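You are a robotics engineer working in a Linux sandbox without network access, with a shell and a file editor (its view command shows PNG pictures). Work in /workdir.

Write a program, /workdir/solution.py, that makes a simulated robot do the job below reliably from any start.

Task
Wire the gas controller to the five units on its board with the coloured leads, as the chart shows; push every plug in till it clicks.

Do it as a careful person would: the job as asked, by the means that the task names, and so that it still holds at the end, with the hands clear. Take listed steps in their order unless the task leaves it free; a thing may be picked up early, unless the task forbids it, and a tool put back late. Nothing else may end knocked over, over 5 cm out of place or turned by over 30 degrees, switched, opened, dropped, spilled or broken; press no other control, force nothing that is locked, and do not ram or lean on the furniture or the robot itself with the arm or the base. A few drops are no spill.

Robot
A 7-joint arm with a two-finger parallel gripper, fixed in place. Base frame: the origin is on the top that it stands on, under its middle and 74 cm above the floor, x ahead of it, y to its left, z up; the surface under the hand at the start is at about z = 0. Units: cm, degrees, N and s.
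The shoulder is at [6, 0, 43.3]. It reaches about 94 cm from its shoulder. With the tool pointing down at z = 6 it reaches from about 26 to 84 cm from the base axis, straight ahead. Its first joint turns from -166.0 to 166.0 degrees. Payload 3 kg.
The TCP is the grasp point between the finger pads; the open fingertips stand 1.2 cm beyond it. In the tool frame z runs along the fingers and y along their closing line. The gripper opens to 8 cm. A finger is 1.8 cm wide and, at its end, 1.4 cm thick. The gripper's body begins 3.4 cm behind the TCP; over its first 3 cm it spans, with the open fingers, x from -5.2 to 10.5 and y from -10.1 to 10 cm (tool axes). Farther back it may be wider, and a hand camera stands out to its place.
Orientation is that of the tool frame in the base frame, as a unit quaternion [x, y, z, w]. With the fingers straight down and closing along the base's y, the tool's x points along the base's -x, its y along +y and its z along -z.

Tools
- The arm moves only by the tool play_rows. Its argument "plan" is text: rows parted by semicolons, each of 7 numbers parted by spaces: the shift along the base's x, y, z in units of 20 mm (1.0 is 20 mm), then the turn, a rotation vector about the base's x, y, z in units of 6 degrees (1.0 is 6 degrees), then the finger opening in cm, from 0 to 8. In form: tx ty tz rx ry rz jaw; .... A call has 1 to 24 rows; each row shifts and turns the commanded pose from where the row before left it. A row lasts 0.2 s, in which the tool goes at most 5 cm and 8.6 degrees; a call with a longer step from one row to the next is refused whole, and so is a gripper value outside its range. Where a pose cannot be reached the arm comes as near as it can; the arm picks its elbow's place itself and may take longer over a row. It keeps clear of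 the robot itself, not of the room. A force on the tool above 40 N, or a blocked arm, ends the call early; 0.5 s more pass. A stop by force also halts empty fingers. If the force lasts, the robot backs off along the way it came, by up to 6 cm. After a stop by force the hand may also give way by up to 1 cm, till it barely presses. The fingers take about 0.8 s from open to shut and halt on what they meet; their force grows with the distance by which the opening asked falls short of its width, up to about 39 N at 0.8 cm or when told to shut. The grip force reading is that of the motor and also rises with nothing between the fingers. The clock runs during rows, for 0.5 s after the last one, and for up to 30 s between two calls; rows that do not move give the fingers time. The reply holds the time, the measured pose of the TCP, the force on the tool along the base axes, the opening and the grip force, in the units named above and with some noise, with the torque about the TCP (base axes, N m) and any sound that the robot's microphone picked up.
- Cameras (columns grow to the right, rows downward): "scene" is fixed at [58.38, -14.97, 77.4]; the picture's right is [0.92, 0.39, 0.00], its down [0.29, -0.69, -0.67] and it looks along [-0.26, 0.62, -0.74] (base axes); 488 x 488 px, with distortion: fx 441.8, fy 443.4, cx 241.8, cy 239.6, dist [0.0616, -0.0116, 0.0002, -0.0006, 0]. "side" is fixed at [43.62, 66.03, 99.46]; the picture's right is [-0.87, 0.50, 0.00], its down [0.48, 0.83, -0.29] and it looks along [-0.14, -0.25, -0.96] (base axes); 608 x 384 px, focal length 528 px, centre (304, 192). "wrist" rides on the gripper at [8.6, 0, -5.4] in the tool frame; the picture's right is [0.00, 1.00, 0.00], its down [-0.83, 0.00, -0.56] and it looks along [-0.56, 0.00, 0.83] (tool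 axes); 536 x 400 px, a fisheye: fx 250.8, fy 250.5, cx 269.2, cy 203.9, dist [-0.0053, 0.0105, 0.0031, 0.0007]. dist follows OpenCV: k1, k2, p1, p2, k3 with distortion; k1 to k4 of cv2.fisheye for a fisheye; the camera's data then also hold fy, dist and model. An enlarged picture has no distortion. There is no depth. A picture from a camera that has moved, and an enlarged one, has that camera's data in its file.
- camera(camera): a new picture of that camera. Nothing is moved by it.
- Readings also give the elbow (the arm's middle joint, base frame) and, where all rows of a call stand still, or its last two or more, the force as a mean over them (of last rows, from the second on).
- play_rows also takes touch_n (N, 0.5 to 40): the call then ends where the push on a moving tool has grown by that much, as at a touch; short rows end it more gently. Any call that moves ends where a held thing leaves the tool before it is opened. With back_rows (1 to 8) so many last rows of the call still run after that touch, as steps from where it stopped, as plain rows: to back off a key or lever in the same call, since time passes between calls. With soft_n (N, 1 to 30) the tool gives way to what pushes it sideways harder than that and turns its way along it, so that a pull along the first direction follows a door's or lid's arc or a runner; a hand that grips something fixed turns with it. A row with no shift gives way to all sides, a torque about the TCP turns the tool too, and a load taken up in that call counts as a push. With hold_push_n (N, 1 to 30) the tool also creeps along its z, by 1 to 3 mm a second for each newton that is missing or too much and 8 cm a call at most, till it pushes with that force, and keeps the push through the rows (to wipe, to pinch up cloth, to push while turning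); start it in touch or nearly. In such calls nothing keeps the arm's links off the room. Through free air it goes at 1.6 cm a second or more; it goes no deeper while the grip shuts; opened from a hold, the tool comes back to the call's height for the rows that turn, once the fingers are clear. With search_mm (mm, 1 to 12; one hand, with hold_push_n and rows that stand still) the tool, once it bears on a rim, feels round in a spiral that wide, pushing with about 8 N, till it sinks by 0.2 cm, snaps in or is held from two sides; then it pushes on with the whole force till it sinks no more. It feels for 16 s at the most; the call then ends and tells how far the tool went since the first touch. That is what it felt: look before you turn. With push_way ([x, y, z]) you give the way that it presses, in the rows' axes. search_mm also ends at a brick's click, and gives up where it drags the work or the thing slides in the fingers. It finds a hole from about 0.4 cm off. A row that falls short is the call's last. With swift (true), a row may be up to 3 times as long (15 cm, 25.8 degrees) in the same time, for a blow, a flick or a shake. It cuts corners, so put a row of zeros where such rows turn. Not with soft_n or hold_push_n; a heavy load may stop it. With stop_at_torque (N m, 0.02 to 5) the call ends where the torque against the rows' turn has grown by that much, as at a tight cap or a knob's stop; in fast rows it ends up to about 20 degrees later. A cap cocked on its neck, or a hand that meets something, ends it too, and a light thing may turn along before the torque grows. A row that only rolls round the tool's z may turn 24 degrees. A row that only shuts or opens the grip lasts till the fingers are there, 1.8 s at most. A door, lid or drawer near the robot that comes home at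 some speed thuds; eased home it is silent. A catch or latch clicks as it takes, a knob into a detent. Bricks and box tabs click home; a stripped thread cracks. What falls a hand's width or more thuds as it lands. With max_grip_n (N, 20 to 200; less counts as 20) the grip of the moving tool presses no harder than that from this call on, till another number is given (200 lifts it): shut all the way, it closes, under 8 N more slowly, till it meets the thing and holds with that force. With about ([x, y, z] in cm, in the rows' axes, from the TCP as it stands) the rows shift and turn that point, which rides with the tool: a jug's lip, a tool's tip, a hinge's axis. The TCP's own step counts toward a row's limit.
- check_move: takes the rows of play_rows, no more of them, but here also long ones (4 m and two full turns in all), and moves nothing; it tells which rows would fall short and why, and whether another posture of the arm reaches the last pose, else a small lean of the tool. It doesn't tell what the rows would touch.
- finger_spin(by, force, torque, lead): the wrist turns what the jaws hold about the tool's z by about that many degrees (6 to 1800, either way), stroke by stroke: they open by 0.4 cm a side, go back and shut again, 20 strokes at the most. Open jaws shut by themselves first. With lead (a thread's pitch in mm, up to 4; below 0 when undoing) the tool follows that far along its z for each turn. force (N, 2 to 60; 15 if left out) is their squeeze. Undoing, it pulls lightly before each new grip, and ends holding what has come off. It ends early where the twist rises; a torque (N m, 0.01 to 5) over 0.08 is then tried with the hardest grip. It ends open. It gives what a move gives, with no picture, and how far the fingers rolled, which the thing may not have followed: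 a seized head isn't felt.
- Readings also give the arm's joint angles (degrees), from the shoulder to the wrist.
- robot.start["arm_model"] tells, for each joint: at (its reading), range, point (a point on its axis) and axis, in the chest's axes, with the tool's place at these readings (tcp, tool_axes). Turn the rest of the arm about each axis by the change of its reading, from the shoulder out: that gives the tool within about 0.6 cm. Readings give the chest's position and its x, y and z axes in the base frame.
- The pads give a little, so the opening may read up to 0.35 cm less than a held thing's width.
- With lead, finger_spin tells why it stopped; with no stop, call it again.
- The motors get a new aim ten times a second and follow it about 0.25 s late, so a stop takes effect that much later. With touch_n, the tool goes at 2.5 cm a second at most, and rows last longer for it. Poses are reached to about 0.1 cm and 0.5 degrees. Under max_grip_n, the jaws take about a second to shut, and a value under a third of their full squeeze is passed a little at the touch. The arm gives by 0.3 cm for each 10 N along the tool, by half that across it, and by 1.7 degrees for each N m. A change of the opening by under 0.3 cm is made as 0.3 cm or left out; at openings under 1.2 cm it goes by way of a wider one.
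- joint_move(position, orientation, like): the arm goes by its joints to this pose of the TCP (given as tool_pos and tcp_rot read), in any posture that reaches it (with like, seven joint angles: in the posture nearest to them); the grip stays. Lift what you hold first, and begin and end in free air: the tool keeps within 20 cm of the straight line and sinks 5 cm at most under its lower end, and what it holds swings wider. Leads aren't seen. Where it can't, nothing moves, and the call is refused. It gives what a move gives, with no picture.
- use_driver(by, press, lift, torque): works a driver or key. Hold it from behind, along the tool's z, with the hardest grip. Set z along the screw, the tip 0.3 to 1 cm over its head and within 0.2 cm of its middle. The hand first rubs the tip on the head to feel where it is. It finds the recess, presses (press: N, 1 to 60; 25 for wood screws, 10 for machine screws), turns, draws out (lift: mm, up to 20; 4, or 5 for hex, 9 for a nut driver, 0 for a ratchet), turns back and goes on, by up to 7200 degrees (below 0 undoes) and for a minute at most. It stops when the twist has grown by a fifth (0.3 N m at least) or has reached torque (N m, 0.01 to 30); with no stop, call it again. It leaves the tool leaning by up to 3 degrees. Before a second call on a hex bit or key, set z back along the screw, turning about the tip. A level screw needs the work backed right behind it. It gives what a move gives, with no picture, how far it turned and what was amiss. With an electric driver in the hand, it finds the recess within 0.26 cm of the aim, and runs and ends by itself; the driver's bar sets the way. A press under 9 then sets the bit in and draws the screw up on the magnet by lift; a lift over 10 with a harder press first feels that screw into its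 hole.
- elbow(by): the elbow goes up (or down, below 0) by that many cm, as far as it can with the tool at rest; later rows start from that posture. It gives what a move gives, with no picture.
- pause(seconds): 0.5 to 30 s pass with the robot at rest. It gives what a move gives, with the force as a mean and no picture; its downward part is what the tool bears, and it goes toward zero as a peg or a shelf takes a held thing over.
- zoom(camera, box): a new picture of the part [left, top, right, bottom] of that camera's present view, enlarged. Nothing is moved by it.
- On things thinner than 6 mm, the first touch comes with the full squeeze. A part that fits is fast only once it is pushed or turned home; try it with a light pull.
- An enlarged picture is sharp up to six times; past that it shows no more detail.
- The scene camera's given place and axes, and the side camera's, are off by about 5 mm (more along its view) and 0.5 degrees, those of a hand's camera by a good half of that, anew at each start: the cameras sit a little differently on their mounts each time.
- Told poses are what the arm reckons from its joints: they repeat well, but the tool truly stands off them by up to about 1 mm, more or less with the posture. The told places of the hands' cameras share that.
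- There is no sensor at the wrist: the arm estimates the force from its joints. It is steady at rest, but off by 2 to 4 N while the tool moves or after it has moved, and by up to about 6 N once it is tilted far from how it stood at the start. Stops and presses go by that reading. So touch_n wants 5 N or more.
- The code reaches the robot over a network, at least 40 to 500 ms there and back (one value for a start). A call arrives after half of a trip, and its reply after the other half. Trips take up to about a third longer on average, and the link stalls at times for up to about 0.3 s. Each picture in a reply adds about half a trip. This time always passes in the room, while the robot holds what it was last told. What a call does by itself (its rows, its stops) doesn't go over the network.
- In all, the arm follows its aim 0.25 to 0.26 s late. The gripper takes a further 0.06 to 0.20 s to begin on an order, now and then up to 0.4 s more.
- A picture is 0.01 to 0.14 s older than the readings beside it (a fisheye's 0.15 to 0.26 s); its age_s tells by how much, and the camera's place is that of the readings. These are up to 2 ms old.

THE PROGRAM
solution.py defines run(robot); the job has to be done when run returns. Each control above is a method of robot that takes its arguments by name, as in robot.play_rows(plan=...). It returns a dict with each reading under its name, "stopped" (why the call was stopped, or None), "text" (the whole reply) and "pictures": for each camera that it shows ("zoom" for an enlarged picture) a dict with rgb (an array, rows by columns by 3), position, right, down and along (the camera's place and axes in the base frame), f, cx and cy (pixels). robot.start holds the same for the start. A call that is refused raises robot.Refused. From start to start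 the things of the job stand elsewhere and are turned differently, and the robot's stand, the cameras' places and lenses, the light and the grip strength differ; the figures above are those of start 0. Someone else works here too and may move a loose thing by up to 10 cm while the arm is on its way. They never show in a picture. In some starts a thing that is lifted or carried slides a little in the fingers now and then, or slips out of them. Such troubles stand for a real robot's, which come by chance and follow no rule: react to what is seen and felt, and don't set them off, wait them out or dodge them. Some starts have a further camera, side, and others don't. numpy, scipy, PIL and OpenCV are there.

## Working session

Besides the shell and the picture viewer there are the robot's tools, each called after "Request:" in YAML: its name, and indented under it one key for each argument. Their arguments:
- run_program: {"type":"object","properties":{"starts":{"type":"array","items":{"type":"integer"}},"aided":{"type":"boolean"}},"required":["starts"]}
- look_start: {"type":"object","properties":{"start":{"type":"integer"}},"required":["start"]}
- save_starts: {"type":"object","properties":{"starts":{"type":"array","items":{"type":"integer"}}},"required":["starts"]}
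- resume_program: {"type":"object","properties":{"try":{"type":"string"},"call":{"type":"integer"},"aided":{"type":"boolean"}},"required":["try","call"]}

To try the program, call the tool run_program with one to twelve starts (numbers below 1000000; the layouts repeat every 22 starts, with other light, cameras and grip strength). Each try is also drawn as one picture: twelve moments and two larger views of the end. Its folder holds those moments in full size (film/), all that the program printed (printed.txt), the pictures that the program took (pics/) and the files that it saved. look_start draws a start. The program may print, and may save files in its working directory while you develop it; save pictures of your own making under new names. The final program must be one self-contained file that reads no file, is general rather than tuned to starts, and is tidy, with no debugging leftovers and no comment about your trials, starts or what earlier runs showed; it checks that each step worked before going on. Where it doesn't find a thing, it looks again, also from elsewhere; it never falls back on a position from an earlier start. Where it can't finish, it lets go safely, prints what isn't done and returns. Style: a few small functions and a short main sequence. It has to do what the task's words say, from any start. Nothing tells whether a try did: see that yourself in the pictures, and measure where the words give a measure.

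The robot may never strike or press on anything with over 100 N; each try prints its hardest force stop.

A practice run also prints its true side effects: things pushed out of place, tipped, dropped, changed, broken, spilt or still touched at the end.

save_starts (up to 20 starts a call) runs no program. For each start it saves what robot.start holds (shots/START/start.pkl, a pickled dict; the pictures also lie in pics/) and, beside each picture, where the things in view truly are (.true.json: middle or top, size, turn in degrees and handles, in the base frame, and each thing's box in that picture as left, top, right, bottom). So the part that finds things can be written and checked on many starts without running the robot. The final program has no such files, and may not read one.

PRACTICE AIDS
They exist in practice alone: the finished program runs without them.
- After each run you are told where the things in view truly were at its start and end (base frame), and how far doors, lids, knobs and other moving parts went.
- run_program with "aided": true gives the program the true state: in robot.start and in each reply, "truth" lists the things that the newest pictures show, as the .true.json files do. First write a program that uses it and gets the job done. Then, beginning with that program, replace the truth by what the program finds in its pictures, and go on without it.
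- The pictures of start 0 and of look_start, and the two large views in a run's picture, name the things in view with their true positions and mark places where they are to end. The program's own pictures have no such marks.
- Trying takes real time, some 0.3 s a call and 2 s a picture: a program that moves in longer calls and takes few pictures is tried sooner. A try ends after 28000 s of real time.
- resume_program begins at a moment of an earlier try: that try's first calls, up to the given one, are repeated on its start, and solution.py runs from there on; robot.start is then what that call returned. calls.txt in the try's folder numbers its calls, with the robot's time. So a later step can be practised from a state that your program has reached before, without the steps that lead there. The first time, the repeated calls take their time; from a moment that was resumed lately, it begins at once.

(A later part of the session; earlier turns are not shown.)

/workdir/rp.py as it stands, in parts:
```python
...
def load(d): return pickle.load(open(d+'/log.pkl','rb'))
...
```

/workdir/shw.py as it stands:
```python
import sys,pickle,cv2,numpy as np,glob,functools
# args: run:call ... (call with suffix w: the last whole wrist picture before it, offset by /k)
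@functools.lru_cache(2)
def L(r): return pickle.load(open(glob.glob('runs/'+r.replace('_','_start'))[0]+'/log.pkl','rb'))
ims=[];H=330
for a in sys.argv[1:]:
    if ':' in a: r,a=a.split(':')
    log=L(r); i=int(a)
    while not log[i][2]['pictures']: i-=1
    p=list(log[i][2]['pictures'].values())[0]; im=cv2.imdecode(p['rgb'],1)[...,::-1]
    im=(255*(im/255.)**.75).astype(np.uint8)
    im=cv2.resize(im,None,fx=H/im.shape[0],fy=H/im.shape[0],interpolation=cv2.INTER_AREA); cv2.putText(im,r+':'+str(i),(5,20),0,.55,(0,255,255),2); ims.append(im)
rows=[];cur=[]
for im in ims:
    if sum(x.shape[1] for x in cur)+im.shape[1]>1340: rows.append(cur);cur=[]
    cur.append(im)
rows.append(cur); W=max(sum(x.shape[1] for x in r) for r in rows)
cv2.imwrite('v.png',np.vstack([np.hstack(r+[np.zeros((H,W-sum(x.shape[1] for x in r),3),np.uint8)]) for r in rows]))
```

```bash
cd /workdir && awk '$1>=275 && $1<=330' runs/025_start1/notes.txt | cut -c1-170; echo; awk '$1>=615 && $1<=660' runs/025_start1/notes.txt | cut -c1-170; echo; awk '$1>=170 && $1<=250' runs/025_start4/notes.txt | cut -c1-170; echo;  awk '$1>=395 && $1<=430' runs/025_start6/notes.txt | cut -c1-170; python - <<'E'
import pickle
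log=pickle.load(open('/workdir/runs/025_start1/log.pkl','rb'))
print(log[284][2]['text'])
E
```

```text
278 hold white m0.79 [ 0.13 -0.04 -0.08] err [ 0.24 -0.08 -0.1 ] yaw 0.1 pitch 0.1/90 z10.6
283    ! row 6: TOUCH [2.9, -0.4, -2.8] [23.8 41.9  4.9]
284  push [ 0.75 -0.23  0.14] 0 [  72.   37.   -0.  137.   32.   10. -140.]
287  rock [ 0.74 -0.24  0.18] [16.2 -3.5  0.9] 0
289  rock [ 0.72 -0.27  0.22] [21.5 -0.3 -2.7] 0
290  rock [ 0.72 -0.27  0.22] [23.1 -0.3 -0.7] 0
292  rock [ 0.67 -0.25  0.31] [24.4 -1.9 -1.5] 0
297 hold white m0.71 [-0.04 -0.03 -0.08] err [ 0.28 -0.07 -0.15] yaw 0.1 pitch -0.2/88 z10.6
302    ! row 6: TOUCH [3.9, -1.8, -2.8] [23.8 41.9  5.1]
303  push [ 0.75 -0.3   0.34] 0 [  70.   36.    2.  138.   31.    9. -140.]
305  rock [ 0.74 -0.32  0.37] [12.   0.6  0.1] 0
307  rock [ 0.68 -0.33  0.45] [22.8  0.4  0.9] 0
308  rock [ 0.68 -0.34  0.46] [22.6  0.7 -1.4] 0
310  rock [ 0.63 -0.33  0.58] [22.8  0.3  2. ] 0
315 hold white m0.79 [-0.08 -0.02 -0.08] err [ 0.36 -0.07 -0.23] yaw 0.0 pitch -0.5/85 z10.6
320    ! row 5: TOUCH [2.7, -0.8, -2.7] [23.8 41.9  4.8]
321  push [ 0.11 -0.09  0.06] 0 [  68.   37.    4.  137.   30.    8. -139.]
323  rock [ 0.06 -0.09  0.04] [13.7 -2.6 -3.2] 0
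325  rock [-0.04 -0.09 -0.01] [20.2  1.3 -7. ] 0
327  rock [-0.12 -0.11  0.03] [19.7  0.1 -2.7] 0
329  rock [-0.61 -0.08  0.08] [17.9 -0.6 -2.7] 0

615 grasp [-13.51   0.    12.67] gap 1.71 [ 0.2  0.9 -0.9] cover 0.00 
620 hold white m0.88 [ 0.07 -0.03 -0.46] err [ 0.09 -0.06  0.02] yaw 0.2 pitch -0.1/83 z10.5
625    ! row 7: TOUCH [1.8, -1.3, -1.2] [23.8 41.9  4.8]
626  push [ 0.42 -0.13  0.39] 0 [  73.   37.   -0.  137.   33.    9. -139.]
628  rock [ 0.39 -0.14  0.38] [13.6 -0.1 -1. ] 0
630  rock [ 0.29 -0.14  0.39] [21.9  1.1 -5. ] 0
631  rock [ 0.22 -0.11  0.39] [21.8 -0.8 -2.5] 0
633  rock [ 0.07 -0.12  0.4 ] [21.8  1.6 -4.3] 0
638 hold white m0.89 [-0.1  -0.02 -0.21] err [ 0.24 -0.08 -0.11] yaw 0.1 pitch -0.2/88 z10.4
644  push [ 0.01 -0.19  0.39] 0 [  71.   37.    3.  139.   35.    2. -140.]
646  rock [-0.03 -0.19  0.41] [14.9 -0.8 -1.9] 0
648  rock [-0.12 -0.2   0.44] [18.8  2.  -3.2] 0
650  rock [-0.19 -0.22  0.48] [22.  -0.7 -3.7] 0
652  rock [-0.47 -0.2   0.54] [20.  -0.2 -1.1] 0
657 hold white m0.76 [-0.77 -0.02 -0.16] err [ 0.12 -0.08 -0.09] yaw 0.1 pitch 0.2/83 z10.3

170 grasp [258.45 -12.   -12.14] gap 1.75 [-1.4 -1.3  0.3] cover 0.00 
175 hold red m0.95 [-0.   -0.01  0.1 ] err [-0.07 -0.04 -0.05] yaw -0.8 pitch -0.4/90 z11.0
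180    ! row 5: TOUCH [0.8, -3.1, -0.5] [ 50.  -23.9   4.4]
181  push [1.19 0.28 0.47] 0 [ -4.  44. -20. 123.  57.  28.  19.]
186 hold red m0.97 [ 0.03 -0.01 -0.02] err [-0.02  0.   -0.09] yaw -0.8 pitch -0.5/90 z11.0
191    ! row 5: TOUCH [-0.6, -2.6, 1.0] [ 49.9 -23.9   4.6]
192  push [1.37 0.5  0.49] 0 [ -5.  44. -20. 122.  54.  31.  19.]
197 hold red m0.96 [-0.    0.02  0.02] err [-0.07  0.05 -0.09] yaw -0.9 pitch -0.0/91 z11.1
202    ! row 6: TOUCH [-1.3, -3.6, 0.5] [ 50.  -24.    4.2]
203  push [ 1.28 -0.21 -0.17] 0 [ -7.  44. -18. 123.  55.  28.  19.]
219 loose g(24,-31) g(24,16) y(17,21) r(17,-6) b(4,-10) y(9,-26) b(7,-0) 
219 == red to 0 1
223 close red m0.97  err [ 0.06 -0.06 -0.14] yaw -0.2 pitch -7.7/81 z1.0
230 grasp [52.85  0.    0.27] gap 1.73 [-1.1 -1.1  1.2] cover 0.00 
235 hold red m0.89 [-0.12  0.02 -0.1 ] err [-0.14  0.09 -0.16] yaw -0.0 pitch -0.4/89 z11.0
241  push [ 0.33 -0.04 -0.04] 0 [ -36.   41.    8.  130.    1.   13. -121.]
243  rock [ 0.3  -0.06 -0.06] [  1.4 -13.5  -3.4] 0
245  rock [ 0.04 -0.04 -0.13] [  3.2 -17.2  -7.2] 1

399 hold yellow m1.00 [-0.04 -0.01 -0.07] err [-0.03 -0.06 -0.04] yaw -0.6 pitch -0.3/90 z11.0
404    ! row 5: TOUCH [3.4, -0.2, 0.8] [23.9 51.3  4.4]
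405  push [ 1.03  0.17 -0.17] 0 [ 89.  47. -15. 116.  52.  28.  31.]
410 hold yellow m1.00 [-0.08 -0.01 -0.14] err [-0.16 -0.05 -0.1 ] yaw 0.3 pitch 0.9/94 z11.0
415    ! row 5: TOUCH [0.3, -1.3, -0.1] [23.8 51.4  4.8]
416  push [-0.   -0.01 -0.06] 1 [ 90.  46. -15. 118.  50.  26.  33.]
419  rock [-0.02 -0.02 -0.06] [15.2  2.9 -4.8] 1
time: 470.6
tool_pos: [22.52, 41.7, 4.99]
tcp_rot: [0.999, 0.005, -0.045, 0.004]
ft_force: [2.8, -1.5, -1.4]
mean force: [9.34, -0.36, -2.27]
torque: [0.34, -0.08, 0.2]
finger_gap: 1.71
finger_force: 36.8
joint angles: [72.5, 37.1, -0.5, 136.7, 31.9, 9.6, -139.9]
elbow: [13.8, 24.39, 63.5]
joints allow a turn about the tool's z of: [280.0, -140.0]
the tool went since the first touch: [-1.18, -0.2, 0.15]
chest position: [0.0, -0.0, 43.29]
chest axes: [[1.0, 0.0, 0.0], [0.0, 1.0, 0.0], [0.0, 0.0, 1.0]]
stopped in row 10: it sank and bears again, or is held from two sides; the commanded pose is now the measured one
```

```bash
cd /workdir && grep -H "hold white" runs/025_start*/notes.txt | cut -c10-140 | head -40; python shw.py 025_1:278 315 620 657 025_0:$(grep "hold white" runs/025_start0/notes.txt | head -1 | cut -d' ' -f1) 025_6:$(grep "hold white" runs/025_start6/notes.txt | head -1 | cut -d' ' -f1) 025_8:$(grep "hold white" runs/025_start8/notes.txt | tail -1 | cut -d' ' -f1) 025_2:$(grep "hold white" runs/025_start2/notes.txt | tail -1 | cut -d' ' -f1)
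```

```text
start0/notes.txt:42 hold white m0.97 [ 0.03  0.01 -0.08] err [0.09 0.01 0.02] yaw 0.0 pitch 0.2/90 z10.9
start0/notes.txt:994 hold white m0.74 [ 0.11 -0.02 -0.48] err [ 0.25 -0.08 -0.  ] yaw -1.0 pitch 0.1/97 z10.5
start0/notes.txt:1016 hold white m0.51 [0.25 0.08 0.26] err [1.81 0.11 0.35] yaw -0.4 pitch 0.3/87 z10.4
start0/notes.txt:1034 hold white m0.61 [0.08 0.03 0.01] err [1.88 0.05 0.4 ] yaw -0.4 pitch -0.1/89 z10.4
start0/notes.txt:1081 hold white m0.85 [ 0.09 -0.   -0.24] err [ 0.21  0.02 -0.05] yaw 0.5 pitch 0.2/92 z10.9
start1/notes.txt:241 hold white m0.82 [ 0.02 -0.   -0.05] err [-0.02 -0.04 -0.11] yaw 0.4 pitch 0.2/92 z11.1
start1/notes.txt:278 hold white m0.79 [ 0.13 -0.04 -0.08] err [ 0.24 -0.08 -0.1 ] yaw 0.1 pitch 0.1/90 z10.6
start1/notes.txt:297 hold white m0.71 [-0.04 -0.03 -0.08] err [ 0.28 -0.07 -0.15] yaw 0.1 pitch -0.2/88 z10.6
start1/notes.txt:315 hold white m0.79 [-0.08 -0.02 -0.08] err [ 0.36 -0.07 -0.23] yaw 0.0 pitch -0.5/85 z10.6
start1/notes.txt:552 hold white m0.92 [ 0.07 -0.07 -0.44] err [ 0.13 -0.04 -0.01] yaw 0.4 pitch -0.2/86 z10.5
start1/notes.txt:571 hold white m0.59 [-0.57 -0.02  0.21] err [ 0.45 -0.12  0.51] yaw -0.7 pitch -0.2/48 z10.3
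start1/notes.txt:590 hold white m0.62 [-1.05 -0.03 -0.07] err [-0.36 -0.1   0.45] yaw 1.2 pitch 0.2/40 z10.2
start1/notes.txt:620 hold white m0.88 [ 0.07 -0.03 -0.46] err [ 0.09 -0.06  0.02] yaw 0.2 pitch -0.1/83 z10.5
start1/notes.txt:638 hold white m0.89 [-0.1  -0.02 -0.21] err [ 0.24 -0.08 -0.11] yaw 0.1 pitch -0.2/88 z10.4
start1/notes.txt:657 hold white m0.76 [-0.77 -0.02 -0.16] err [ 0.12 -0.08 -0.09] yaw 0.1 pitch 0.2/83 z10.3
start2/notes.txt:232 hold white m0.79 [ 0.05 -0.01 -0.08] err [ 0.06  0.02 -0.13] yaw 0.3 pitch -0.0/92 z11.1
start2/notes.txt:652 hold white m0.90 [ 0.37 -0.01  0.23] err [ 0.43 -0.06 -0.03] yaw -0.1 pitch 0.3/101 z11.2
start2/notes.txt:672 hold white m0.78 [ 0.05 -0.07 -0.03] err [ 0.55 -0.16 -0.07] yaw -0.6 pitch 0.2/100 z11.3
start2/notes.txt:690 hold white m0.90 [-0.07 -0.03  0.05] err [ 0.46 -0.12  0.01] yaw 0.1 pitch 0.5/100 z11.2
start4/notes.txt:42 hold white m0.54 [ 0.08  0.05 -0.02] err [ 0.03 -0.07  0.05] yaw -0.7 pitch 0.2/90 z10.4
start4/notes.txt:85 hold white m0.66 [-0.01  0.03 -0.18] err [ 0.08  0.19 -0.06] yaw 1.7 pitch 0.2/93 z10.6
start5/notes.txt:251 hold white m0.81 [-0.01 -0.01 -0.07] err [-0.06  0.05 -0.09] yaw -0.0 pitch -0.2/91 z11.0
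start6/notes.txt:164 hold white m0.83 [-0.06  0.05 -0.18] err [-0.09  0.02 -0.15] yaw -0.7 pitch 0.7/96 z11.0
start6/notes.txt:254 hold white m0.96 [ 0.18 -0.02 -0.06] err [ 0.16  0.01 -0.01] yaw -0.0 pitch 0.6/91 z11.0
start7/notes.txt:197 hold white m0.85 [-0.04 -0.   -0.14] err [ 0.05  0.03 -0.2 ] yaw -0.5 pitch 0.3/92 z11.1
start7/notes.txt:258 hold white m0.93 [0.02 0.03 0.01] err [ 0.17  0.01 -0.02] yaw 0.3 pitch 0.4/90 z11.0
start8/notes.txt:312 hold white m0.79 [-0.06  0.06 -0.13] err [ 0.04  0.04 -0.19] yaw -0.8 pitch 0.2/92 z11.1
start8/notes.txt:350 hold white m0.85 [0.09 0.01 0.01] err [ 0.32  0.02 -0.02] yaw 1.2 pitch 0.1/91 z11.0
```

View /workdir/v.png

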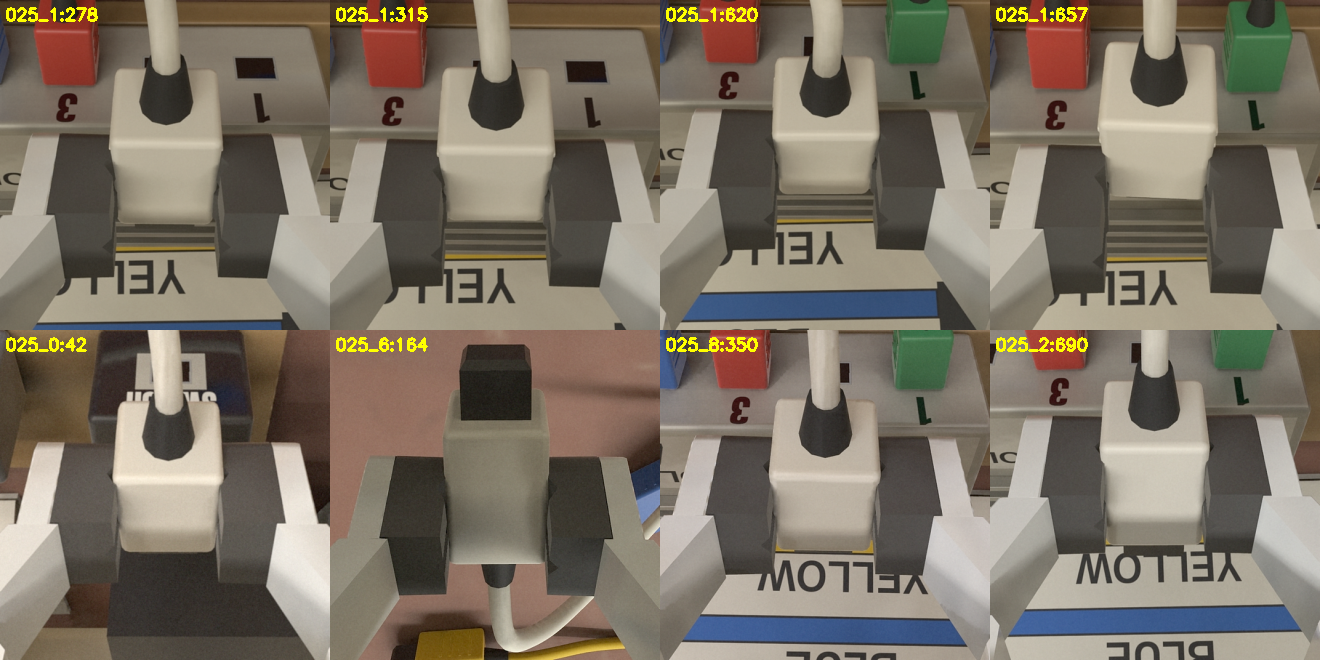

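```bash
cd /workdir && python - <<'E'
import pickle,glob,re,collections,numpy as np
C=collections.Counter()
for d in sorted(glob.glob('runs/025_start[47]'))+sorted(glob.glob('runs/025_start[15]')):
    log=pickle.load(open(d+'/log.pkl','rb'))
    for i,(n,k,r) in enumerate(log):
        if n=='play_rows' and ('reach' in r['text'] or r['stopped']):
            l=[l for l in r['text'].split('\n') if 'reach' in l]
            C[(re.sub(r'[-\d.]+','#',r['stopped'] or 'None')[:200],re.sub(r'[-\d.]+','#',l[0])[:260] if l else '')]+=1
for k,v in C.most_common(): print(v,k)
E
```

```text
47 ("stopped in row #: the force on the tool changed by as much as was asked; the commanded pose now lies on the row's line, as far along as the tool got", '')
47 ('stopped in row #: it sank and bears again, or is held from two sides; the commanded pose is now the measured one', '')
10 ('None', 'out of reach, approached as far as the arm can: row # (row #: the arm is stretched; short by # cm and # degrees)')
6 ('None', 'out of reach, approached as far as the arm can: row # (row #: joint #, # at its end (# is at the shoulder); short by # cm and # degrees)')
5 ('stopped in row #: the force on the tool passed its limit at # N (the readings are from after the stop); the commanded pose is now the measured one', '')
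4 ('stopped in row #: the arm was blocked (forearm on something outside); the commanded pose is now the measured one', '')
1 ('stopped in row #: the arm was blocked; the commanded pose is now the measured one', '')
1 ('stopped in row #: the held thing left the tool; the commanded pose is now the measured one', '')
```

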